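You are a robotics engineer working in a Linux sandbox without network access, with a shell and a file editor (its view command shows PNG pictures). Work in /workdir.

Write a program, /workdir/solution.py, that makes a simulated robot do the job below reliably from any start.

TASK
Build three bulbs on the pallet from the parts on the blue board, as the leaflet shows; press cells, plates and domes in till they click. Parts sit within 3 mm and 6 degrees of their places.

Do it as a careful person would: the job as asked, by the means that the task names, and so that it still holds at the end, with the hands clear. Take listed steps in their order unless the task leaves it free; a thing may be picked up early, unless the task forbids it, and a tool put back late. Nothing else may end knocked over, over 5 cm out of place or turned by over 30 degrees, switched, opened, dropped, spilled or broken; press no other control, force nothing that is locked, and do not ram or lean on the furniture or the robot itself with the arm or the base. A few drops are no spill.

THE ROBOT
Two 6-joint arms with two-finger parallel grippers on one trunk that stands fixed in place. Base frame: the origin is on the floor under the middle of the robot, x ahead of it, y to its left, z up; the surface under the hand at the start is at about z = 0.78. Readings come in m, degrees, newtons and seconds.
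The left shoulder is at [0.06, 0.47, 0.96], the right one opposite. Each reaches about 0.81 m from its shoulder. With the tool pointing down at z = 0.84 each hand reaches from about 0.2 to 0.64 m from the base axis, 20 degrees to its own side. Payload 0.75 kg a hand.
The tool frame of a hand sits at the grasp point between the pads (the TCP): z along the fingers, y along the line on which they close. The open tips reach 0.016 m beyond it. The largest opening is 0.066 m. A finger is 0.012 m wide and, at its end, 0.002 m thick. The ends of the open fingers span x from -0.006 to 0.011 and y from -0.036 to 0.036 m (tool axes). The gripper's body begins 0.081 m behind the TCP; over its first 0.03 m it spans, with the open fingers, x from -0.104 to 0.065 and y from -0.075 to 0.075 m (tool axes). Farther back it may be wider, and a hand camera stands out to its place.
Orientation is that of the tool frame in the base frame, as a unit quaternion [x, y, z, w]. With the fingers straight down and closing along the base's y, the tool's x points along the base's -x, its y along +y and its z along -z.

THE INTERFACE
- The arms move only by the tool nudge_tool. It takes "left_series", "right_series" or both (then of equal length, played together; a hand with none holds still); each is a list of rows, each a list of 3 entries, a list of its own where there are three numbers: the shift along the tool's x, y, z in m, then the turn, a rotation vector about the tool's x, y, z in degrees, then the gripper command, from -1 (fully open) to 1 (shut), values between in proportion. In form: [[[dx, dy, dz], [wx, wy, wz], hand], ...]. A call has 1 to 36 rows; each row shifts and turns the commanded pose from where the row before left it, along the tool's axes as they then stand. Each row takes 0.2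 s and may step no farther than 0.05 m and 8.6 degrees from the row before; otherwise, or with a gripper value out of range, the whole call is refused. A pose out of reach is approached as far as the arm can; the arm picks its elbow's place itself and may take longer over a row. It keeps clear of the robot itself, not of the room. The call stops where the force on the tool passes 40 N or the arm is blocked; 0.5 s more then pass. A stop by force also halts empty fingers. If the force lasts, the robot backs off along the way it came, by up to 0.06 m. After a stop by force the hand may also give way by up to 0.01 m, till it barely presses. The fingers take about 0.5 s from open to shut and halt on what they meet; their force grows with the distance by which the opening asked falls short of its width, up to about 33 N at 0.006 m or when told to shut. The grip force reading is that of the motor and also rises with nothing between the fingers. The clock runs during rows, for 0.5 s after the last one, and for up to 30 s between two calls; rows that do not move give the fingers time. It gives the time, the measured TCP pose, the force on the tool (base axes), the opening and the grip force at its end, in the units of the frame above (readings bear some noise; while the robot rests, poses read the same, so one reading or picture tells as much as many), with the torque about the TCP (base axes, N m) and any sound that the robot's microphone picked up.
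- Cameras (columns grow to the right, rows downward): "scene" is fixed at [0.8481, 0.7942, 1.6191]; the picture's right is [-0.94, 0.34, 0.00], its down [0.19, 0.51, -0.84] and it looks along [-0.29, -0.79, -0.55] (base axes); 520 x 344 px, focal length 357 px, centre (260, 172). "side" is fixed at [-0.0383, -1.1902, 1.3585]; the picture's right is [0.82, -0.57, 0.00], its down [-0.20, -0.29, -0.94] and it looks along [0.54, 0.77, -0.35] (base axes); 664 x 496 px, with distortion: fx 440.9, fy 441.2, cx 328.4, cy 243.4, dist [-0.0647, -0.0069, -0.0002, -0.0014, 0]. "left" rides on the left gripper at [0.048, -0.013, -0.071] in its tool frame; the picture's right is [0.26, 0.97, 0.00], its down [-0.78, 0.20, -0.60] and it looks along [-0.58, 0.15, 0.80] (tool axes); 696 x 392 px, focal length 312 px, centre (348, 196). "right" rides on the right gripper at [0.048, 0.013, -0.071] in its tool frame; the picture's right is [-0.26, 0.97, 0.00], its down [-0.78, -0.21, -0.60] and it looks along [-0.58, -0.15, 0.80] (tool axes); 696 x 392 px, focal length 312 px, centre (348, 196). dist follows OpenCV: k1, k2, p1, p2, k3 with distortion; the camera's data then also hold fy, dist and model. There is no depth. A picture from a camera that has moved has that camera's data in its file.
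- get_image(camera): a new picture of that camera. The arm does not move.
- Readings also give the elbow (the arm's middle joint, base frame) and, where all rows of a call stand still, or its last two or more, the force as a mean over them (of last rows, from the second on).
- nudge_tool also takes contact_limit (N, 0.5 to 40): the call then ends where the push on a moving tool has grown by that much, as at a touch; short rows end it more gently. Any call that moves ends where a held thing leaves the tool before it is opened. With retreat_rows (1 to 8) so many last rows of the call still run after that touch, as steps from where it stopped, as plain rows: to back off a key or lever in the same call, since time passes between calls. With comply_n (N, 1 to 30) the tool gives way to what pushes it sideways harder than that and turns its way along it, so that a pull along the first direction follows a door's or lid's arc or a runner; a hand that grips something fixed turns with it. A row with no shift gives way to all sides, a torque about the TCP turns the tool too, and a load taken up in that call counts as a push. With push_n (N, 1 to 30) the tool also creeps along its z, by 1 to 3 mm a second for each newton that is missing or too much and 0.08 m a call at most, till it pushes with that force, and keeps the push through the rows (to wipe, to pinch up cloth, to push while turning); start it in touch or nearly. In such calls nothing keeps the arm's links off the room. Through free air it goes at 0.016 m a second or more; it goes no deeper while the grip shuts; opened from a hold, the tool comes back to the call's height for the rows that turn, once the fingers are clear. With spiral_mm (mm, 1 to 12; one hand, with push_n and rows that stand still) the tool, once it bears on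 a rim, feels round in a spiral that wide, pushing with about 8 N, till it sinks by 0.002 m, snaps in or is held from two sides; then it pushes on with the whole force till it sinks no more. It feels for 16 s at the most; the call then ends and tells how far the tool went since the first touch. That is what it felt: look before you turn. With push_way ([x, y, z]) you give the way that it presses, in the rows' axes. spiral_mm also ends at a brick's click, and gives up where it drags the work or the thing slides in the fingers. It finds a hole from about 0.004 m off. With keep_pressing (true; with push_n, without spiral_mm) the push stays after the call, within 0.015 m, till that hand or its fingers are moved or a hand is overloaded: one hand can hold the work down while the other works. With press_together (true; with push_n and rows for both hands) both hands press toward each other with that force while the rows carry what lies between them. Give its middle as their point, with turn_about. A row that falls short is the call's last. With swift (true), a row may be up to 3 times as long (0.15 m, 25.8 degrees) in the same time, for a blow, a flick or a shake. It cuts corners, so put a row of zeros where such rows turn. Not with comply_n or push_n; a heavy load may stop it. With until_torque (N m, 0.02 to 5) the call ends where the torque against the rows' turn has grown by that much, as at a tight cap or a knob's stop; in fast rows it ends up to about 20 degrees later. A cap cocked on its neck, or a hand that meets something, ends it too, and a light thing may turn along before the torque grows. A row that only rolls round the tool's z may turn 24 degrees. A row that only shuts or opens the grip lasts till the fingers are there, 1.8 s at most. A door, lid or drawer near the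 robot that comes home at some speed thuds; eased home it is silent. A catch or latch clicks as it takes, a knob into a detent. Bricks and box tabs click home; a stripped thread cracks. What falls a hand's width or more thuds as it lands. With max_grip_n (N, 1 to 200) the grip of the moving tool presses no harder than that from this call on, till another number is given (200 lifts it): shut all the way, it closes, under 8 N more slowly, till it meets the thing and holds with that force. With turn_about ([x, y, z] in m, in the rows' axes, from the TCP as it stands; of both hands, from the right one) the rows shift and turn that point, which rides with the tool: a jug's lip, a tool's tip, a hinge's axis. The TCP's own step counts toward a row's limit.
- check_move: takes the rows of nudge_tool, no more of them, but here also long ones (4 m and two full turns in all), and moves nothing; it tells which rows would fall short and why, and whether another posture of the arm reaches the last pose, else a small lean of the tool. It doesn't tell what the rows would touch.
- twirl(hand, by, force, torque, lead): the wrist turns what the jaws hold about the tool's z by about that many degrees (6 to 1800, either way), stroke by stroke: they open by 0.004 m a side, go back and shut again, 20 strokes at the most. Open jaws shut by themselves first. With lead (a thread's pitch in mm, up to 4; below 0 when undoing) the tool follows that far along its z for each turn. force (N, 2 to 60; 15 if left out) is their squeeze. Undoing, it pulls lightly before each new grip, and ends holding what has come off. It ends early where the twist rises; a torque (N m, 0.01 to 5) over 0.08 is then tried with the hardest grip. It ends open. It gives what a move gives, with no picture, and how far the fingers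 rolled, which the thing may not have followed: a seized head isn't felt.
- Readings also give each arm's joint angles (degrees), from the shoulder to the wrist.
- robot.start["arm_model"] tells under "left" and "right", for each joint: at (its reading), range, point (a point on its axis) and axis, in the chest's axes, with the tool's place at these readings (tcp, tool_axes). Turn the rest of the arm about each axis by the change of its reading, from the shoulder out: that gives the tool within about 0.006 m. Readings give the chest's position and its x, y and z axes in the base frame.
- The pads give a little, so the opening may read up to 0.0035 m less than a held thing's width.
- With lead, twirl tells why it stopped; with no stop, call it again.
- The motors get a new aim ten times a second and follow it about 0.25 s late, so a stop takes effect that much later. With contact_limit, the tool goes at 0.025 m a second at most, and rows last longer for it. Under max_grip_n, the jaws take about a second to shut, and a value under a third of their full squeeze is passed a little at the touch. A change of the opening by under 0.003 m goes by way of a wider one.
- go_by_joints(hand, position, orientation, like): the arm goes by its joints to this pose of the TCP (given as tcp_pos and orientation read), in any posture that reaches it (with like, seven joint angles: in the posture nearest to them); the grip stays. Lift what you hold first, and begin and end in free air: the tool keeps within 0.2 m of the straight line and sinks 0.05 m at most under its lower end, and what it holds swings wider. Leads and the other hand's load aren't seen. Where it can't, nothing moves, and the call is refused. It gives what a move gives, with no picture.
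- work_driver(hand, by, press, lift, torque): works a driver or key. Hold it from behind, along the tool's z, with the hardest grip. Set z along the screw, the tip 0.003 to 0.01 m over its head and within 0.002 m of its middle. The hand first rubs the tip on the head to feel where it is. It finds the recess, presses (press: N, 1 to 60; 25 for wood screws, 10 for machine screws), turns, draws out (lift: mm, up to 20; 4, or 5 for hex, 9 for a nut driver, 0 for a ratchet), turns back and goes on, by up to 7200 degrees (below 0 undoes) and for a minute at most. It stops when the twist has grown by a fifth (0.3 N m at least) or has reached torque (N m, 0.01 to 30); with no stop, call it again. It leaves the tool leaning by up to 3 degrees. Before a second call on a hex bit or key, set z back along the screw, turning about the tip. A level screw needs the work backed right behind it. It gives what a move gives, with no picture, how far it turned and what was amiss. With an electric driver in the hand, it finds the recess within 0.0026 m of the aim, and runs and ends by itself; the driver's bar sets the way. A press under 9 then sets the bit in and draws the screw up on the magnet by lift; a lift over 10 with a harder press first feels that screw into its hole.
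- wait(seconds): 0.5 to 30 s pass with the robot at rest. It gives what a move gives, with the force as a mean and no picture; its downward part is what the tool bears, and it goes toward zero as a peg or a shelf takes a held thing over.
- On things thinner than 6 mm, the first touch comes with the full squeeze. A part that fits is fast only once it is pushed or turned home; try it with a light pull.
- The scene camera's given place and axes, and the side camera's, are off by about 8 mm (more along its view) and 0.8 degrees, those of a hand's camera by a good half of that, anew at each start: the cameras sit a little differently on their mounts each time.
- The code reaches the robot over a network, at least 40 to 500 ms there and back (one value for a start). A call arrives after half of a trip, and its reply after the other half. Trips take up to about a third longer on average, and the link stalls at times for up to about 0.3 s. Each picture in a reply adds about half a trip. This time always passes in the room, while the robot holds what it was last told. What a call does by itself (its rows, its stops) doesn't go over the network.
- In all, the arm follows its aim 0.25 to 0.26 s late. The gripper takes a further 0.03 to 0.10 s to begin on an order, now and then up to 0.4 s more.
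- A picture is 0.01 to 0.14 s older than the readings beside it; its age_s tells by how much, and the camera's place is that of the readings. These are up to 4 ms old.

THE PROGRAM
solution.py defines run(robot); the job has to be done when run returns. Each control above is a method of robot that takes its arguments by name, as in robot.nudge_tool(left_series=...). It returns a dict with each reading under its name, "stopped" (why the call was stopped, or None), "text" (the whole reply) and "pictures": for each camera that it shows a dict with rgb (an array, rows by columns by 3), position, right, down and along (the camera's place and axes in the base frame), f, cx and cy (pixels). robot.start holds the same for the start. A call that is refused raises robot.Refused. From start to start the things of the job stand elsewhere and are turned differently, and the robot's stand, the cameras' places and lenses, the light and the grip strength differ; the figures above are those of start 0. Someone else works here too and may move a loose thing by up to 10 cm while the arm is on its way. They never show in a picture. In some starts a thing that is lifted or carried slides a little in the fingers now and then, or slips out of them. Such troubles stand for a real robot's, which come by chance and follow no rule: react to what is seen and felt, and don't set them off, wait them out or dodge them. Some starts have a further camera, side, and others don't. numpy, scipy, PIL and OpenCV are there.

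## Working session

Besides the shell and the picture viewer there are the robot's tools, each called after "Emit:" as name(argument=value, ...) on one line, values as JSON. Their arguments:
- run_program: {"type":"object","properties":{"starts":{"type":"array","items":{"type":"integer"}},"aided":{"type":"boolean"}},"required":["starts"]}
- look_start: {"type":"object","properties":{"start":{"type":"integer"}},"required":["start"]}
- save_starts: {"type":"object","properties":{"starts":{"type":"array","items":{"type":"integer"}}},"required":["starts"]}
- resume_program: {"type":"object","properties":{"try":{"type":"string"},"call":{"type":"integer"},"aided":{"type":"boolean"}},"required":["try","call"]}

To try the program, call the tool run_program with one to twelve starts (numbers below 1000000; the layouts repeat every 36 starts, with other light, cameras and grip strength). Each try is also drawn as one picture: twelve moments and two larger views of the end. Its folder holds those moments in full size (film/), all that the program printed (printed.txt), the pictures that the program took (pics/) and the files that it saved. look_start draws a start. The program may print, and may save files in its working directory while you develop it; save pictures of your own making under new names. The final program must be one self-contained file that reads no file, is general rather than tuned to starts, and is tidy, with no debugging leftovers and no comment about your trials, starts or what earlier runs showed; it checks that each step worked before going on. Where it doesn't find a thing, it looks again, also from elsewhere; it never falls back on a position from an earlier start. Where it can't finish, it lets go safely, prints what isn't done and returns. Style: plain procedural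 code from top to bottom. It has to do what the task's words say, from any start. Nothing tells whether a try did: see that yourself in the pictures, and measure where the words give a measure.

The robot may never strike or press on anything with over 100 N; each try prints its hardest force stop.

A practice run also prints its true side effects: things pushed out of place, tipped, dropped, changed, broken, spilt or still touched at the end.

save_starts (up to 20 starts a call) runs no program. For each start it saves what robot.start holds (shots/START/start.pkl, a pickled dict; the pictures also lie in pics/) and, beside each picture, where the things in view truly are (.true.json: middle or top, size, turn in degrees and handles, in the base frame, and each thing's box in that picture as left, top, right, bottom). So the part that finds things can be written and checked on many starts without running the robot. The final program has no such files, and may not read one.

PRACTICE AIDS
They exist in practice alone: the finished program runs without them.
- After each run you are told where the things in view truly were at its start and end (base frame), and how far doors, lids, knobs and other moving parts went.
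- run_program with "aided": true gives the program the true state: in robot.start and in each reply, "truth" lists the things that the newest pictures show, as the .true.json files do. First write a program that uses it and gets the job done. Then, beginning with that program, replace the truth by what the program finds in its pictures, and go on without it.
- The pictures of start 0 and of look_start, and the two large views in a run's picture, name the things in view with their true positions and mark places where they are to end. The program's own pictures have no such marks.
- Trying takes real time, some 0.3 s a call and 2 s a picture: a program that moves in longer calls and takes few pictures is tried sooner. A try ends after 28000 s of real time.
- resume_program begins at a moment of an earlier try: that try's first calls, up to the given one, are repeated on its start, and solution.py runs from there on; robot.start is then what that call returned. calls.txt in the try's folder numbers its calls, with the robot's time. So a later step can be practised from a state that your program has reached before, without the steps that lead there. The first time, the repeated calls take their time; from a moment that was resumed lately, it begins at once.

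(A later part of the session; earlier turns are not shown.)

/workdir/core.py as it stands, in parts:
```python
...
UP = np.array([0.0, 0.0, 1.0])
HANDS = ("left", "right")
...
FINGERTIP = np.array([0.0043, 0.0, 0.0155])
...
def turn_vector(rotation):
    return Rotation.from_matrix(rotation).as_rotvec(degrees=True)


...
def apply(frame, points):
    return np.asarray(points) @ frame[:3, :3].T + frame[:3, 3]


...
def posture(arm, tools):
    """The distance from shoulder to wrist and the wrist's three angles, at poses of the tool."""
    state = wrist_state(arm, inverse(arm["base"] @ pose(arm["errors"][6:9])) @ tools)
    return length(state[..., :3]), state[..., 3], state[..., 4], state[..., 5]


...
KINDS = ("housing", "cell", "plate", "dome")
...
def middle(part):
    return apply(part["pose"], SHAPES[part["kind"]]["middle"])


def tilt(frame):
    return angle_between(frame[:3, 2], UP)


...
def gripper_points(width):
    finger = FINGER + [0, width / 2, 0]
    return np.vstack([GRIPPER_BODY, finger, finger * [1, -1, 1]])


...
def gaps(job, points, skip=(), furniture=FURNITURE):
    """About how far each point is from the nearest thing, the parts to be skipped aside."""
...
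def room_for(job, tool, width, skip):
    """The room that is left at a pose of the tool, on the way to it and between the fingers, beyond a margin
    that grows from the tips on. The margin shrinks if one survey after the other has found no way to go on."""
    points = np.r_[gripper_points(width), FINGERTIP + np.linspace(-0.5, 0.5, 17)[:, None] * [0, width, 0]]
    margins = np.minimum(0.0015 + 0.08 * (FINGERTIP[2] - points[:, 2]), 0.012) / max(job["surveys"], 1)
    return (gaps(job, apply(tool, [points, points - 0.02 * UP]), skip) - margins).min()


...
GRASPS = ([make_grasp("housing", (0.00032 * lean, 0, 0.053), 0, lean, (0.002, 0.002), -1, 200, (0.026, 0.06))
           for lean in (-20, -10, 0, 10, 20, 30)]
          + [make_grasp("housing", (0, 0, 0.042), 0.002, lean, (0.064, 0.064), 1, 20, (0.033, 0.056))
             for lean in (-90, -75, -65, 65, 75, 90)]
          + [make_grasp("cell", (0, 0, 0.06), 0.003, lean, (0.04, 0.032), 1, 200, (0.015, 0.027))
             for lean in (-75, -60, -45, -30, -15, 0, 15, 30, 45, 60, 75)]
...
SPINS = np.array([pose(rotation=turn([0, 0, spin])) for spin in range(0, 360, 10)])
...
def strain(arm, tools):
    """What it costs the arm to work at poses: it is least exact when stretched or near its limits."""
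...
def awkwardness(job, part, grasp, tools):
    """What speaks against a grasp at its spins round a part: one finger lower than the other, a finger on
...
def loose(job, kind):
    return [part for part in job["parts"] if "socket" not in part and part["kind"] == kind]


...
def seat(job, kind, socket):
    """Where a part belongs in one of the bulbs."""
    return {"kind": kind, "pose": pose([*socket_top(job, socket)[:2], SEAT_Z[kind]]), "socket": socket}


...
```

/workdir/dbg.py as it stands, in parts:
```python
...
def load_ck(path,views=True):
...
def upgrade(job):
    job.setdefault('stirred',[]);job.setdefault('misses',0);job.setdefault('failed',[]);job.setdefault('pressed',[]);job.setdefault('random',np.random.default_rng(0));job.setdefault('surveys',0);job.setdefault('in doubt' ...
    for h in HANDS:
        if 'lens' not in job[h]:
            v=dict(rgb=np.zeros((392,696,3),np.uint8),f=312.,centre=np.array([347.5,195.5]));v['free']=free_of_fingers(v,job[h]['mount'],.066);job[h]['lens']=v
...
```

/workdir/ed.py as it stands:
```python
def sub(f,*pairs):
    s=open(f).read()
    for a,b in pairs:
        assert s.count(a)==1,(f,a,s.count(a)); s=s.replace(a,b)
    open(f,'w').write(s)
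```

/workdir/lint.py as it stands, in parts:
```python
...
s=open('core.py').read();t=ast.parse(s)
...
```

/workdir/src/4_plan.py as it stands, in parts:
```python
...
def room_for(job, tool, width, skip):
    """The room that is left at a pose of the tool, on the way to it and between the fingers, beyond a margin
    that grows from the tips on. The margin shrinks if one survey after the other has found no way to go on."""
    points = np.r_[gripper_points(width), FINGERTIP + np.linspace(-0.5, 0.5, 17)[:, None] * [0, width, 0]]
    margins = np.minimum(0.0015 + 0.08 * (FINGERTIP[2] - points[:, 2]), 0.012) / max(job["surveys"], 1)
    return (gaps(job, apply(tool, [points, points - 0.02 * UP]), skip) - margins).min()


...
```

```bash
cd /workdir; cat > t.py <<'E'
from off import *
import sys
for r,n in (('034_start115',48),('034_start116',48),('037_start201',49),('035_start173',48)):
    job=dbg.load_ck('/workdir/runs/%s/ck_%s.pkl'%(r,n),False);dbg.upgrade(job)
    job['parts']=[dict(seat(job,k,s),home=True) for k in KINDS[:3] for s in range(3)]+loose(job,'dome')
    print(r,'leaflet',job['leaflet'][:2,3]*1000,'shoulder',apply(job['left']['base'],job['left']['shoulder'])*1000,'domes',[(middle(p)[:2]*1000).round().tolist() for p in loose(job,'dome')])
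    part=seat(job,'dome',0)
    for g in GRASPS:
        if g['kind']!='dome': continue
        for hand in HANDS:
            tools=part['pose']@SPINS@g['tool'];c=strain(job[hand],tools)+awkwardness(job,part,g,tools)
            ks=[k for k in np.argsort(c) if c[k]<25]
            if not ks: continue
            rooms=[room_for(job,tools[k],g['release'],[]) for k in ks];k=ks[0]
            pts=gripper_points(g['release']);gp=gaps(job,apply(tools[k],[pts,pts-.02*UP]))-np.minimum(0.0015 + 0.08 * (FINGERTIP[2] - pts[:, 2]), 0.012);i=np.unravel_index(gp.argmin(),gp.shape)
            kk=int(np.argmax(rooms))
            print('  lean',g['lean'],hand,'cost %.1f room %.1f'%(c[k],rooms[0]*1000),'reach %.0f'%(posture(job[hand],tools[k])[0]*1000),'at',pts[i[1]]*1000,i[0],apply(tools[k],pts[i[1]]-.02*UP*i[0])*1000,'| roomiest cost %.1f room %.1f'%(c[ks[kk]],rooms[kk]*1000))
E
python3 t.py; grep -h "PLAN.*dome" runs/034_start115/log.txt runs/034_start116/log.txt runs/037_start201/log.txt runs/035_start173/log.txt | cut -c1-170;  grep -hE "PLAN.*housing|picked" runs/037_start181/log.txt | cut -c1-170 | head -20
```

```text
034_start115 leaflet [148.5  40.7] shoulder [-428.7  525.4  960.0] domes [[-20.0, -427.0], [98.0, -275.0], [-55.0, -328.0]]
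  lean -30 left cost 6.1 room -0.2 reach 580 at [-0.6 33.0 15.2] 0 [ 24.6  90.2 893.1] | roomiest cost 6.1 room -0.2
  lean -30 right cost 5.3 room -0.2 reach 574 at [-0.6 33.0 15.2] 0 [ 86.7  77.2 893.1] | roomiest cost 5.3 room -0.2
  lean 30 left cost 4.2 room -0.2 reach 576 at [ 9.2 33.0 15.6] 0 [ 79.0 121.3 892.8] | roomiest cost 4.2 room -0.2
  lean 30 right cost 3.5 room -0.2 reach 570 at [ 9.2 33.0 15.6] 0 [ 31.7 116.0 892.8] | roomiest cost 3.5 room -0.2
  lean 45 left cost 1.9 room -1.0 reach 531 at [ 9.2 33.0 15.6] 0 [ 68.5 127.0 891.0] | roomiest cost 1.9 room -1.0
  lean 45 right cost 1.8 room -1.0 reach 524 at [ 9.2 33.0 15.6] 0 [ 26.0 105.5 891.0] | roomiest cost 1.8 room -1.0
034_start116 leaflet [148.0  33.0] shoulder [-407.6  496.2  960.1] domes [[-118.0, -371.0], [-24.0, -251.0], [62.0, -210.0]]
  lean -30 left cost 2.7 room -0.2 reach 547 at [-0.6 33.0 15.2] 0 [ 24.6  90.2 893.1] | roomiest cost 2.7 room -0.2
  lean -15 left cost 8.0 room 0.3 reach 596 at [-0.6 33.0 15.2] 0 [ 24.9  89.4 894.9] | roomiest cost 8.0 room 0.3
  lean 30 left cost 1.3 room -0.2 reach 540 at [ 9.2 33.0 15.6] 0 [ 74.1 124.6 892.8] | roomiest cost 1.3 room -0.2
  lean 45 left cost 1.4 room -1.0 reach 510 at [ 9.2 33.0 15.6] 0 [ 86.6 112.8 891.0] | roomiest cost 1.4 room -1.0
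  lean 45 right cost 3.0 room -1.0 reach 553 at [ 9.2 33.0 15.6] 0 [ 31.5 115.8 891.0] | roomiest cost 3.0 room -1.0
037_start201 leaflet [156.0   0.0] shoulder [-364.9  428.2  959.9] domes [[-65.0, -265.0], [62.0, -322.0], [75.0, -419.0]]
  lean -30 left cost 1.1 room -0.2 reach 513 at [-0.6 33.0 15.2] 0 [ 26.7 107.5 893.1] | roomiest cost 1.1 room -0.2
  lean -30 right cost 2.5 room -0.2 reach 541 at [-0.6 33.0 15.2] 0 [ 89.3  82.4 893.1] | roomiest cost 2.5 room -0.2
  lean -15 left cost 1.5 room 0.3 reach 536 at [-0.6 33.0 15.2] 0 [ 46.3  63.5 894.9] | roomiest cost 1.5 room 0.3
  lean -15 right cost 7.7 room 0.3 reach 591 at [-0.6 33.0 15.2] 0 [ 89.4  83.2 894.9] | roomiest cost 7.7 room 0.3
  lean 0 left cost 4.7 room 0.5 reach 582 at [ 9.2 33.0 15.6] 0 [ 29.6 112.4 895.9] | roomiest cost 4.7 room 0.5
  lean 15 left cost 0.5 room 0.3 reach 530 at [ 9.2 33.0 15.6] 0 [ 79.4 120.8 894.5] | roomiest cost 0.5 room 0.3
  lean 15 right cost 5.9 room 0.3 reach 594 at [ 9.2 33.0 15.6] 0 [ 28.9 111.6 894.5] | roomiest cost 5.9 room 0.3
  lean 30 left cost 0.6 room -0.2 reach 473 at [ 9.2 33.0 15.6] 0 [ 79.0 121.3 892.8] | roomiest cost 0.6 room -0.2
  lean 30 right cost 1.1 room -0.2 reach 537 at [ 9.2 33.0 15.6] 0 [ 28.4 111.0 892.8] | roomiest cost 1.1 room -0.2
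  lean 45 left cost 1.7 room -1.0 reach 448 at [ 9.2 33.0 15.6] 0 [ 89.3 107.5 891.0] | roomiest cost 1.7 room -1.0
  lean 45 right cost 1.4 room -1.0 reach 503 at [ 9.2 33.0 15.6] 0 [ 24.3  93.9 891.0] | roomiest cost 1.4 room -1.0
035_start173 leaflet [156.0  -1.3] shoulder [-410.1  620.0  960.1] domes [[134.0, -338.0], [-100.0, -375.0], [62.0, -210.0]]
  lean -30 right cost 2.5 room -0.2 reach 545 at [-0.6 33.0 15.2] 0 [ 86.8  77.2 893.1] | roomiest cost 2.5 room -0.2
  lean -15 right cost 7.6 room 0.3 reach 595 at [-0.6 33.0 15.2] 0 [ 57.8  61.4 894.9] | roomiest cost 7.6 room 0.3
  lean 15 right cost 5.9 room 0.3 reach 594 at [ 9.2 33.0 15.6] 0 [ 32.3 116.4 894.5] | roomiest cost 5.9 room 0.3
  lean 30 right cost 1.2 room -0.2 reach 537 at [ 9.2 33.0 15.6] 0 [ 31.8 115.9 892.8] | roomiest cost 1.2 room -0.2
  lean 45 left cost 3.4 room -1.0 reach 560 at [ 9.2 33.0 15.6] 0 [ 79.0 121.5 891.0] | roomiest cost 3.4 room -1.0
  lean 45 right cost 1.5 room -1.0 reach 508 at [ 9.2 33.0 15.6] 0 [ 24.8  99.7 891.0] | roomiest cost 1.5 room -1.0
  PLAN right dome w66 lean 45 cost 3.4 from [  97.6 -276.7  791.9] t6 to 0 wrist [ 479.1   48.3   56.8 -108.3] [523.4  29.5  29.5 -40.7]
  PLAN right dome w66 lean 30 cost 1.8 from [ -19.4 -427.7  780.7] t3 to 1 wrist [ 363.3   46.3   43.5 -120.2] [509.8   6.3  41.7 -12.0]
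  PLAN right dome w66 lean 15 cost 0.5 from [ -54.8 -327.7  795.5] t0 to 2 wrist [327.5  19.4  33.0 -59.7] [515.1  -0.1  59.5   0.3]
  PLAN right dome w66 lean 45 cost 4.9 from [ -26.5 -250.4  792.0] t7 to 0 wrist [360.6 -60.2  42.4 118.8] [550.3  -4.6  29.5   6.3]
  PLAN right dome w66 lean 30 cost 2.0 from [  61.8 -210.0  795.1] t0 to 1 wrist [437.8  38.4  34.4 -73.7] [538.3   2.7  45.9  -5.3]
  PLAN right dome w66 lean -30 cost 1.5 from [-115.0 -369.0  785.7] t10 to 2 wrist [381.9  -5.3  64.3 -13.8] [ 519.2  -30.1   59.5 -107.7]
  PLAN right dome w66 lean 30 h8 cost 2.8 from [  77.9 -419.6  781.3] t8 to 0 t0 wrist [ 352.9   47.3   44.6 -135.8] [536.6  -3.8  45.6   7.5]
  PLAN right dome w66 lean 15 h8 cost 0.5 from [  62.2 -321.6  796.0] t0 to 1 t0 wrist [343.8  17.9  33.3 -54.8] [521.4   0.4  60.2  -1.4]
  PLAN right dome w66 lean 0 h8 cost 0.1 from [ -62.6 -264.1  796.2] t7 to 2 t0 wrist [274.0  -2.2  32.8  14.8] [513.9   0.0  74.8   1.5]
  PLAN right dome w66 lean 30 h8 cost 1.5 from [ 130.0 -337.9  786.2] t11 to 0 t0 wrist [475.7   0.8  37.6  -2.1] [538.0  -1.5  46.0   3.0]
  PLAN right dome w66 lean 15 h8 cost 1.0 from [  61.9 -210.0  795.1] t0 to 1 t0 wrist [439.7   7.3  39.8 -23.4] [538.5  -1.5  63.4   5.7]
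  PLAN right dome w66 lean 15 h8 cost 0.7 from [ -97.3 -371.1  787.9] t14 to 2 t0 wrist [304.7  -4.5  36.2 106.5] [491.5   1.4  56.3  -4.9]
  PLAN left housing w2 lean 20 h53 cost 0.5 from [ 61.9 209.8 788.8] t0 to 0 t0 wrist [430.8  -0.5  35.9   1.0] [511.3  -0.6  49.3   1.7]
  picked True
  PLAN left housing w2 lean 30 h53 cost 2.9 from [-44.0 254.6 789.1] t0 to 1 t0 wrist [323.9  46.1  34.9 -92.9] [551.7   3.7  45.1  -7.1]
  picked True
  PLAN left housing w2 lean 30 h53 cost 17.3 from [182.0 281.4 791.0] t65 to [-20.0  96.0 788.0] t0 wrist [398.8  59.7  28.0 100.1] [445.4  33.8  37.3 -66.3]
  picked True
  PLAN left housing w64 lean 65 h42 cost 18.7 from [ 11.3 156.0 800.9] t73 to [ -10.0 -144.0  788.0] t0 wrist [ 423.9   -7.0   45.7 -156.7] [584.8  73.4  43.2 -91.7]
  picked False
  PLAN left housing w64 lean 65 h42 cost 12.9 from [ 19.3 170.7 801.2] t73 to [-20.0 -84.0 788.0] t0 wrist [ 424.7   -6.8   46.5 -142.1] [ 524.2   90.9   40.6 -114.7]
  picked True
  PLAN right housing w2 lean 0 h53 cost 0.0 from [-19.9 -85.5 788.8] t0 to 2 t0 wrist [461.1  -0.4  61.1  -0.7] [513.6  -0.0  71.1   1.0]
  picked False
  PLAN right housing w64 lean 65 h42 cost 10.6 from [-93.1 -77.2 801.1] t74 to [  -0.0 -288.0  788.0] t0 wrist [448.0   9.4  59.2  48.6] [ 463.9   37.3  100.5 -151.8]
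  picked True
  PLAN right housing w2 lean 0 h53 cost 0.0 from [   2.5 -290.7  788.2] t1 to 2 t0 wrist [360.1  -0.8  50.9   4.9] [514.0  -0.0  71.2   1.0]
  picked True
  picked True
  picked True
  picked True
  picked True
```

```bash
cd /workdir; python3 - <<'E'
from ed import sub
sub('src/4_plan.py',
('''    """The room that is left at a pose of the tool, on the way to it and between the fingers, beyond a margin
    that grows from the tips on. The margin shrinks if one survey after the other has found no way to go on."""
    points = np.r_[gripper_points(width), FINGERTIP + np.linspace(-0.5, 0.5, 17)[:, None] * [0, width, 0]]
''','''    """The room that is left at a pose of the tool, on the way to it and where the tips sweep as they shut, beyond
    a margin that grows from the tips on. It shrinks if one survey after the other has found no way to go on."""
    sweep = np.linspace(0.27, 0.5, 6)[:, None] * [0, width, 0]
    points = np.r_[gripper_points(width), FINGERTIP + sweep, FINGERTIP - sweep]
'''))
E
./build.sh; python3 lint.py; cat > t.py <<'E'
from off import *
import sys
for r,n in (('035_start145',48),('037_start181',48)):
    job=dbg.load_ck('/workdir/runs/%s/ck_%s.pkl'%(r,n),False);dbg.upgrade(job)
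    part=[p for p in loose(job,'housing') if tilt(p['pose'])>45][0]
    print(r,'leaflet',job['leaflet'][:2,3]*1000,turn_vector(job['leaflet'][:3,:3]),part['pose'][:3,3]*1000,part['pose'][:3,2]*100)
    for g in GRASPS:
        if g['kind']!='housing' or g['grip']<0: continue
        for hand in HANDS:
            tools=part['pose']@SPINS@g['tool'];c=strain(job[hand],tools)+awkwardness(job,part,g,tools)
            ks=[k for k in np.argsort(c) if c[k]<15]
            if not ks: continue
            rooms=[room_for(job,tools[k],g['release'],[part]) for k in ks];kk=int(np.argmax(rooms));k=ks[kk]
            pts=gripper_points(g['release']);gp=gaps(job,apply(tools[k],[pts,pts-.02*UP]),[part])-np.minimum(0.0015 + 0.08 * (FINGERTIP[2] - pts[:, 2]), 0.012);i=np.unravel_index(gp.argmin(),gp.shape)
            print('  lean',g['lean'],hand,'cost %.1f room %.1f'%(c[ks[0]],rooms[0]*1000),'| roomiest cost %.1f room %.1f'%(c[ks[kk]],rooms[kk]*1000),'at',pts[i[1]]*1000,i[0],apply(tools[k],pts[i[1]]-.02*UP*i[0])*1000)
E
python3 t.py; time python3 pl.py 034_start115:48 034_start116:48 035_start145:48 035_start173:48 037_start201:49 034_start130:48 2>&1 | sed 's/0[0-9][0-9]_start//; s/ | /|/g' | cut -c1-330; X="look pic|trace|settle|arrive|bear" W=180 ./lg 037_start181 100 190 | head -24
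```

```text
unused [] dups []
move UNDEFINED {'pace', 'targets'}
035_start145 leaflet [152.5 -10.7] [-0.1 27.0  0.5] [182.5 280.9 791.0] [-91.2   3.8  40.8]
  lean -90 left cost 4.6 room -8.7 | roomiest cost 5.8 room -6.5 at [-30.0  75.0 -55.0] 0 [173.5 381.9 780.6]
  lean -75 left cost 1.5 room 14.1 | roomiest cost 1.5 room 14.1 at [-30.0 -75.0 -55.0] 0 [191.5 220.9 882.0]
  lean -65 left cost 0.6 room 11.6 | roomiest cost 0.8 room 15.9 at [-30.0 -75.0 -55.0] 0 [180.0 221.6 888.8]
  lean 65 left cost 3.0 room -2.1 | roomiest cost 4.0 room 16.5 at [ -0.6 -34.1  15.2] 0 [138.0 315.6 800.6]
  lean 75 left cost 4.6 room 10.8 | roomiest cost 4.8 room 14.1 at [ 30.0  75.0 -55.0] 0 [183.0 220.8 883.4]
  lean 90 left cost 8.6 room 12.5 | roomiest cost 8.6 room 12.5 at [ 30.0  75.0 -55.0] 0 [198.2 219.4 871.9]
037_start181 leaflet [152.5 -10.3] [-0.1 27.0  0.2] [182.0 281.4 791.0] [-90.8   3.3  41.8]
  lean -90 left cost 4.8 room -9.3 | roomiest cost 5.9 room -6.3 at [-30.0  75.0 -55.0] 0 [172.6 382.3 780.9]
  lean -75 left cost 1.6 room 14.2 | roomiest cost 1.6 room 14.2 at [-30.0 -75.0 -55.0] 0 [192.3 221.2 881.7]
  lean -65 left cost 0.6 room 12.9 | roomiest cost 0.8 room 16.0 at [-30.0 -75.0 -55.0] 0 [180.9 221.9 888.7]
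  lean 65 left cost 3.1 room 9.8 | roomiest cost 4.0 room 16.0 at [ -0.6 -34.1  15.2] 0 [137.6 315.8 801.1]
  lean 75 left cost 4.7 room 10.9 | roomiest cost 4.9 room 14.2 at [ 30.0  75.0 -55.0] 0 [183.9 221.1 883.2]
  lean 90 left cost 8.8 room 12.3 | roomiest cost 8.9 room 12.7 at [ 30.0  75.0 -55.0] 0 [198.9 219.7 871.6]
 7 115 21s: Hl>0 L30 c6|Hl>(-20,84) L30 c8|Hr>1 L30 c1|Hl>(-20,84) L30 c8|Hr>2 L30 c1|Cl>0 L30 c6|Cr>1 L30 c5|Cr>2 L15 c1|Pr>0 L45 c5|Pr>1 L30 c1|Pr>2 L15 c1|Dr>0 L45 c4|Dr>1 L30 c2|Dr>2 L15 c0
 8 116 20s: Hl>0 L30 c2|Hl>(-20,0) L30 c10|Hl>(-10,120) L20 c13|Hr>1 L30 c6|Hr>2 L20 c1|Cl>0 L30 c3|Cr>1 L30 c3|Cr>2 L30 c5|Pl>0 L30 c3|Pr>1 L30 c2|Pr>2 L15 c2|Dr>0 L45 c5|Dr>1 L30 c2|Dr>2 L-30 c1
 1 145 22s: Hl>1 L30 c3|Hl>0 L20 c1|Hl t65>(-20,96) L30 c17|Hr>2 L20 c1|Cl>0 L15 c1|Cl>1 L30 c3|Cr>2 L15 c1|Pl>0 L15 c2|Pr>1 L15 c0|Pr>2 L0 c0|Dr>0 L30 c2|Dr>1 L15 c1|Dr>2 L0 c0
29 173 34s: Hl>(-30,144) L30 c11|Hl>(19,204) L30 c17|Hr>0 L30 c7|Hr>1 L30 c3|Hr>2 L30 c1|Cl t86>(-30,144) L-45 c13|Cl>(-90,240) L0 c9|Cr>0 L30 c6|Cr>1 L30 c4|Cr>2 L15 c1|Pr>0 L30 c2|Pr>1 L15 c2|Pr>2 L15 c1|Dr>0 L30 c1|Dr>1 L15 c1|Dr>2 L15 c1
21 201 15s: Hl>0 L20 c1|Hl>1 L30 c3|Hr>2 L30 c2|Cl>0 L15 c1|Cl>1 L30 c3|Cr>2 L15 c2|Pl>0 L30 c1|Pr>1 L15 c1|Pr>2 L0 c0|Dr>0 L30 c2|Dr>1 L15 c1|Dr>2 L0 c0
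22 130 11s: Hln t73>1 L65 c5|Hl>0 L20 c1|Hr>2 L20 c1|Cl>1 L30 c3|Cl>0 L15 c2|Cr>2 L30 c8|Pr>1 L15 c1|Pl>0 L15 c2|Pr>2 L0 c0|Dr>1 L15 c1|Dr>0 L30 c3|Dr>2 L0 c0
STEP call 107 t 297 cpu 38
  PLAN left housing w2 lean 30 h53 cost 17.3 from [182.0 281.4 791.0] t65 to [-20.0  96.0 788.0] t0 wrist [398.8  59.7  28.0 100.1] [445.4  33.8  37.3 -66.3]
    refit housing True merit 0.82 moved [ 0.1 -0.2 -0.4  0.1  0.2  0.2] foot [182.1 281.1 790.6] err [-0.5 -0.8  0.8] tilt 65.1/66 foot 751
    grip 35.6
    hold pic 36 merit 0.63 seen 147 open 35.4 moved [-0.8 -1.4  2.4  0.6 -2.9 -0.4] err [-0.9 -1.3 -1.5] tilt 62.6/64 foot 793
  picked True
      NEW white housing [ -4.0 187.0 810.0] tilt 73 yaw 24.0
    hold pic 37 merit 0.04 seen 148 open 37.5 moved [0.0 0.0 0.0 0.0 0.0 0.0] err [-77.1   1.7  -4.5] tilt 0.6/0 foot 813
    grip 65.6
STEP call 126 t 357 cpu 41
  SURVEY from pic 38
  pallet [-0.0 -0.1] yaw 0.06
    onseat housing 2 views 6 merit 0.16 False [2.0 4.2 9.1] tilt 17.8 
stock h [ -4 187] t73 m0.87 | c [-40  45] t0 m1.10 | c [-131  159] t0 m0.98 | c [-22 159] t1 m0.94 | p [ -75 -286] t12 m1.04 | p [-52 -19] t16 m1.02 | p [ -55 -188] t11 m0.98 | d [
STEP call 167 t 461 cpu 51
  PLAN left housing w64 lean 65 h42 cost 18.7 from [ 11.3 156.0 800.9] t73 to [ -10.0 -144.0  788.0] t0 wrist [ 423.9   -7.0   45.7 -156.7] [584.8  73.4  43.2 -91.7]
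    refit housing True merit 0.89 moved [-0.1 -0.0  0.2 -0.1 -0.0 -0.0] foot [ 11.1 156.0 801.1] err [ 0.1 -0.1  1.7] tilt 72.9/73 foot 764
    grip 50.8
      call 175 nudge_tool {} stopped: stopped in row 7 (left hand): the held thing left the tool; the commanded pose is now the measured one heard: None
  picked False
STEP call 177 t 499 cpu 54
  SURVEY from pic 59
      NEW white housing [ 10.0 204.0 811.0] tilt 73 yaw 24.0
  pallet [-0.1 -0.0] yaw 0.04
real	1m8.717s
user	2m1.513s
sys	0m1.464s
```

```bash
cd /workdir; ls; wc -l src/*.py
```

```text
__pycache__
bench.py
build.sh
cellcal.py
core.py
data.py
dbg.py
det.py
dev.py
dfit.py
ed.py
exp.py
exp2.py
fake.py
fing.py
fing2.py
fits.pkl
fx.npy
fx2.npy
geo.py
kin.pkl
kin.py
kin2.py
lg
lint.py
lm.py
lm2.pkl
lm2.py
lmx.npy
mont.py
off.py
pics
pl.py
plot.py
rect.py
runs
sheet.py
shots
solution.py
src
start0
stat1.py
stat2.py
stat3.py
stat4.py
stat5.py
stub.py
t.py
t1.py
tab.py
v
  383 src/1_base.py
  310 src/2_cam.py
  385 src/3_parts.py
  273 src/4_plan.py
  239 src/5_go.py
  288 src/6_do.py
   92 src/7_run.py
 1970 total
```

```bash
cd /workdir; cat src/4_plan.py
```

```text
# ---------------------------------------------------------------- keeping clear

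def box_points(low, high, step):
    """Points on the faces of a box."""
    grid = np.stack(np.meshgrid(*[np.linspace(a, b, int((b - a) / step) + 2) for a, b in zip(low, high)]), -1)
    return grid[((grid == low) | (grid == high)).any(-1)]


# The gripper in the tool's frame: its carriage, its two cameras and its wrist; and one finger.
GRIPPER_BODY = np.vstack([box_points((-0.03, -0.075, -0.1), (0.03, 0.075, -0.055), 0.02),
                          box_points((0.04, -0.035, -0.095), (0.065, 0.035, -0.065), 0.02),
                          box_points((-0.108, -0.03, -0.135), (-0.055, 0.03, -0.085), 0.02),
                          box_points((-0.035, -0.04, -0.24), (0.035, 0.04, -0.12), 0.035)])
FINGER = np.vstack([(1 - share) * corners[:4] + share * corners[4:] for share in np.linspace(0, 1, 7)
                    for corners in (FINGER_WEDGE, (FINGER_WEDGE + FINGER_WEDGE[[2, 3, 1, 0, 6, 7, 5, 4]]) / 2)])
# The table, the board, and what stands behind and beside the work: the belt's things, the press, the trays.
FURNITURE = np.array([((-0.16, -9, 0), (9, 9, MAT_Z)),
                      ((-BOARD_HALF[0], -BOARD_HALF[1], 0), (*BOARD_HALF, BOARD_Z)),
                      ((0.315, -9, 0), (9, 9, 0.9)), ((0.22, -9, 0), (9, -0.22, 0.87)), ((0.29, -9, 0), (9, -0.1, 9)),
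                      ((-0.16, -9, 0), (9, -0.57, 0.85)), ((-0.16, 0.62, 0), (9, 9, 0.87))])
# The slab that the robot's arms stand on, in the robot's frame.
SLAB = ((-9, -0.6, 0), (0.195, 0.6, 0.84))


def gripper_points(width):
    finger = FINGER + [0, width / 2, 0]
    return np.vstack([GRIPPER_BODY, finger, finger * [1, -1, 1]])


def socket_top(job, socket):
    return apply(job["pallet"], SOCKETS[socket])


def gaps(job, points, skip=(), furniture=FURNITURE):
    """About how far each point is from the nearest thing, the parts to be skipped aside."""
    gap = np.min([gap_to_box(points, *box) for box in furniture] + [
        gap_to_leaflet(job["leaflet"], points), gap_to_box(apply(inverse(job["left"]["base"]), points), *SLAB)], axis=0)
    low = points[..., 2] < 0.96
    if low.any():
        spots = points[low]
        bounds = spots.min(0) - 0.09, spots.max(0) + 0.09
        near = [gap[low], gap_to_box(apply(inverse(job["pallet"]), spots) - [PALLET_X, 0, 0],
                                     (-PALLET_HALF[0], -PALLET_HALF[1], 0), (*PALLET_HALF, PALLET_Z))]
        posts = HOLDERS + [(top[:2], SOCKET_RADII[0], top[2]) for top in apply(job["pallet"], SOCKETS)]
        near += [np.maximum(np.hypot(spots[:, 0] - x, spots[:, 1] - y) - radius, spots[:, 2] - top)
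                 for (x, y), radius, top in posts
                 if bounds[0][0] < x < bounds[1][0] and bounds[0][1] < y < bounds[1][1]]
        near += [gap_to_part(part, spots) for part in job["parts"]
                 if not any(part is other for other in skip) and gap_to_box(middle(part), *bounds) < 0]
        gap[low] = np.min(near, axis=0)
    return gap


def room_for(job, tool, width, skip):
    """The room that is left at a pose of the tool, on the way to it and where the tips sweep as they shut, beyond
    a margin that grows from the tips on. It shrinks if one survey after the other has found no way to go on."""
    sweep = np.linspace(0.27, 0.5, 6)[:, None] * [0, width, 0]
    points = np.r_[gripper_points(width), FINGERTIP + sweep, FINGERTIP - sweep]
    margins = np.minimum(0.0015 + 0.08 * (FINGERTIP[2] - points[:, 2]), 0.012) / max(job["surveys"], 1)
    return (gaps(job, apply(tool, [points, points - 0.02 * UP]), skip) - margins).min()


# ---------------------------------------------------------------- ways to hold the parts

HOVER = 0.045


def make_grasp(kind, spot, depth, lean, widths, grip, force, reads):
    """Fingers that move along the part's y at a spot of it, lean about that line and reach so deep past it;
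    their openings before and after, the grip that takes hold and its force, and what opening then reads."""
    axes = pointing(0, lean)
    tip = np.array(spot) + depth * axes[:, 2]
    return {"kind": kind, "tool": pose(tip - axes @ FINGERTIP, axes), "spot": np.array(spot), "lean": lean,
            "width": widths[0], "release": widths[1], "grip": grip, "force": force, "reads": reads}


# A housing is held by fingers spread inside its mouth, or by its neck; a plate by its capacitor.
GRASPS = ([make_grasp("housing", (0.00032 * lean, 0, 0.053), 0, lean, (0.002, 0.002), -1, 200, (0.026, 0.06))
           for lean in (-20, -10, 0, 10, 20, 30)]
          + [make_grasp("housing", (0, 0, 0.042), 0.002, lean, (0.064, 0.064), 1, 20, (0.033, 0.056))
             for lean in (-90, -75, -65, 65, 75, 90)]
          + [make_grasp("cell", (0, 0, 0.06), 0.003, lean, (0.04, 0.032), 1, 200, (0.015, 0.027))
             for lean in (-75, -60, -45, -30, -15, 0, 15, 30, 45, 60, 75)]
          + [make_grasp("cell", (0, 0, height), 0.003, lean, (0.036, 0.032), 1, 200, (0.015, 0.027))
             for height in (0.012, 0.036, 0.056) for lean in (-88, 88)]
          + [make_grasp("plate", (0, 0, 0.0088), 0.003, lean, (0.026, 0.026), 1, 200, (0.007, 0.013))
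             for lean in (-30, -15, 0, 15, 30, 45)]
          + [make_grasp("dome", DOME_CENTRE, -0.005, lean, (FULL_OPENING, FULL_OPENING), 1, 15, (0.052, 0.0652))
             for lean in (-30, -15, 0, 15, 30, 45)]
          + [make_grasp("press", (0, 0, 0.004 * abs(np.sin(np.radians(lean)))), 0, lean, (0, 0), 1, 200, ())
             for lean in (-30, -15, 0, 15, 30, 42, 52)])
SPINS = np.array([pose(rotation=turn([0, 0, spin])) for spin in range(0, 360, 10)])


def backed_off(tool, distance=HOVER):
    return shifted(tool, -distance * tool[:3, 2])


def strain(arm, tools):
    """What it costs the arm to work at poses: it is least exact when stretched or near its limits."""
    reach, twist, bend, roll = posture(arm, tools)
    excesses = np.array([(reach - 0.51) / 0.035, (0.25 - reach) / 0.03, (abs(twist) - 40) / 40, (35 - bend) / 10,
                         (bend - 108) / 8, (abs(roll) - 130) / 20, abs(roll) / 150,
                         angle_between(tools[..., :3, 2], -UP) / 45])
    return np.where(reachable(arm, tools), (np.maximum(excesses, 0) ** 2).sum(0), np.inf)


def awkwardness(job, part, grasp, tools):
    """What speaks against a grasp at its spins round a part: one finger lower than the other, a finger on
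    a cell's circuit board, a cell that the camera sees end on, and failures there before."""
    cost = (grasp["lean"] / 90) ** 2 + 6 * tools[:, 2, 1] ** 2 + np.where(tools[:, 2, 2] < -0.15, 0, np.inf)
    if part.get("sided"):
        cost += 3 * SPINS[:, 1, 0] ** 2
    if part["kind"] == "cell" and -40 < grasp["lean"] < 0:
        cost += 5
    for failed in job["failed"]:
        cost += 3 * ((length(tools[:, :3, 3] - failed[:3, 3]) < 0.02) & (abs(tools[:, :3, 1] @ failed[:3, 1]) > 0.9))
    return cost


def working_poses(job, part, skip, width="width"):
    """For each hand and grasp, the cheapest pose of the tool at a part that can be reached,
    left again and is clear of everything: {(hand, number of the grasp): (cost, pose, part)}."""
    best = {}
    for number, grasp in enumerate(GRASPS):
        for hand in HANDS if grasp["kind"] == part["kind"] else ():
            tools = part["pose"] @ SPINS @ grasp["tool"]
            costs = strain(job[hand], tools) + awkwardness(job, part, grasp, tools)
            costs[~reachable(job[hand], shifted(tools, 0.03 * UP), stretch=0.6)] = np.inf
            least = 20
            for k in np.argsort(costs):
                if costs[k] >= least:
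                    break
                room = room_for(job, tools[k], grasp[width], skip)
                cost = costs[k] + 4 * max(1 - room / 0.006, 0) ** 2
                if room > 0 and cost < least:
                    least, best[hand, number] = cost, (cost, tools[k], part)
    return best


# ---------------------------------------------------------------- planning a move

# The height of each part's foot in a finished bulb.
SEAT_Z = {"housing": 0.813, "cell": 0.803, "plate": 0.879, "dome": 0.883}
RELAY_COST = 5.0
LYING_TILT = {"housing": 73, "cell": 92}


def seated(job, kind=None):
    return [part for part in job["parts"] if "socket" in part and kind in (None, part["kind"])]


def loose(job, kind):
    return [part for part in job["parts"] if "socket" not in part and part["kind"] == kind]


def open_sockets(job, kind):
    return [socket for socket in range(3) if all(part["socket"] != socket for part in seated(job, kind))]


def kind_due(job):
    """The kind of part whose turn it is; None once all are in."""
    return next((kind for kind in KINDS if open_sockets(job, kind)), None)


def seat(job, kind, socket):
    """Where a part belongs in one of the bulbs."""
    return {"kind": kind, "pose": pose([*socket_top(job, socket)[:2], SEAT_Z[kind]]), "socket": socket}


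def squatters(job, kind, socket):
    """The loose parts of a kind that lie askew on their seat in a bulb."""
    return [part for part in loose(job, kind) if overlap(part, seat(job, kind, socket))]


def seat_poses(job, kind, socket):
    """The poses in which a part can be let go at its seat; a cell drops the last of the way."""
    target = seat(job, kind, socket)
    if kind == "cell":
        target["pose"] = shifted(target["pose"], 0.017 * UP)
    return working_poses(job, target, squatters(job, kind, socket), "release")


def least_cost(poses):
    return min([cost for cost, _, _ in poses.values()], default=np.inf)


def can_give_way(part, grasp):
    """A lying housing slides off fingers that spread in it; a standing one tips when its neck is gripped."""
    return part["kind"] == "housing" and (grasp["grip"] < 0) == (tilt(part["pose"]) > 45)


def cheapest(picks, puts):
    """The cheapest hand and grasp that serve both ends of a move."""
    moves = [{"cost": cost + 8 * can_give_way(part, GRASPS[key[1]]) + puts[key][0], "hand": key[0],
              "grasp": GRASPS[key[1]], "pick": tool, "part": part, "put": puts[key][1], "target": puts[key][2]}
             for key, (cost, tool, part) in picks.items() if key in puts]
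    return min(moves, key=lambda option: option["cost"], default={"cost": np.inf})


def free_spots(job, part, attitude, spacing):
    """Poses of a part in this attitude on the bare board with room around, the roomiest in each stretch of it."""
    kind = part["kind"]
    body = apply(attitude, np.r_[surface(kind, 32), surface(kind, 32) * [0.5, 0.5, 1]][::3])
    base = body[body[:, 2] < body[:, 2].min() + 0.002]
    xs, ys = np.meshgrid(np.arange(-0.12, 0.121, 0.01), np.arange(-0.36, 0.361, 0.012))
    places = np.stack([xs, ys, np.full_like(xs, BOARD_Z - min(body[:, 2].min(), 0))], -1).reshape(-1, 3)
    places = places[on_board(places[:, None] + base, -0.012).all(1)]
    places = places[gaps(job, places[:, None] + body[::40], [part], furniture=[]).min(1) > 0.005]
    rooms = gaps(job, places[:, None] + body, [part], furniture=[]).min(1)
    spots = []
    for k in np.argsort(-rooms):
        if rooms[k] > 0.005 and all(length(places[k] - spot["pose"][:3, 3]) > spacing for spot in spots):
            spots.append({"kind": kind, "pose": shifted(attitude, places[k]), "room": rooms[k]})
    return spots


def relay_poses(job, part, spots, puts):
    """The poses in which to leave a part at one of these spots; their cost includes taking it on from there."""
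    best = {}
    for spot in spots:
        there = working_poses(job, spot, [part])
        onward = cheapest(there, puts)["cost"] + 3 * max(1 - spot["room"] / 0.015, 0) + RELAY_COST
        for key, (cost, tool, _) in there.items():
            if cost + onward < best.get(key, (np.inf,))[0]:
                best[key] = (cost + onward, tool, spot)
    return best


def plan_relay(job, part, picks, puts):
    """The cheapest move to a free spot from which the part can go on to its seat. One that lies
    and is hard to stand up where it is, is first laid down elsewhere."""
    stands = relay_poses(job, part, free_spots(job, part, np.eye(4), 0.055), puts)
    plans = [cheapest(picks, stands)]
    if plans[0]["cost"] > 4 * RELAY_COST and part["kind"] in LYING_TILT and tilt(part["pose"]) > 30:
        attitudes = SPINS[::3] @ pose(rotation=turn([0, LYING_TILT[part["kind"]], 0]))
        spots = [spot for attitude in attitudes for spot in free_spots(job, part, attitude, 0.12)]
        plans.append(cheapest(picks, relay_poses(job, part, spots, stands)))
    return min(plans, key=lambda plan: plan["cost"])


def plan_move(job, kind):
    """The next move that brings a part of this kind into or nearer to its seat; the hardest seat comes first."""
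    parts, sockets = loose(job, kind), open_sockets(job, kind)
    parts, sockets = next(((squatters(job, kind, socket), [socket]) for socket in sockets
                           if squatters(job, kind, socket)), (parts, sockets))
    picks = [working_poses(job, part, [part]) for part in parts]
    puts = [seat_poses(job, kind, socket) for socket in sockets]
    direct = [[cheapest(pick, put) for put in puts] for pick in picks]
    pairs = zip(*linear_sum_assignment([[min(option["cost"], 15) for option in row] for row in direct]))
    for i, j in sorted(pairs, key=lambda pair: -least_cost(puts[pair[1]])):
        best = dict(direct[i][j], target=seat(job, kind, sockets[j]))
        if best["cost"] > RELAY_COST + 4 and picks[i] and puts[j]:
            best = min(best, plan_relay(job, parts[i], picks[i], puts[j]), key=lambda option: option["cost"])
        if best["cost"] < np.inf:
            return best
    return None


def plan_rescue(job, kind):
    """A move that fetches a later part from where the seated parts of this kind would shut it in."""
    others = [part for part in job["parts"] if "socket" in part or part["kind"] != kind]
    later = dict(job, parts=others + [seat(job, kind, socket) for socket in open_sockets(job, kind)])
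    for part in others:
        if "socket" in part or length(middle(part) - socket_top(job, 1)) > 0.25:
            continue
        now = working_poses(job, part, [part])
        if least_cost(working_poses(later, part, [part])) > least_cost(now) + 4:
            crowded = dict(later, parts=later["parts"] + loose(job, kind))
            plan = plan_relay(crowded, part, now, seat_poses(later, part["kind"], 1))
            if plan["cost"] < np.inf:
                return plan
    return None
```

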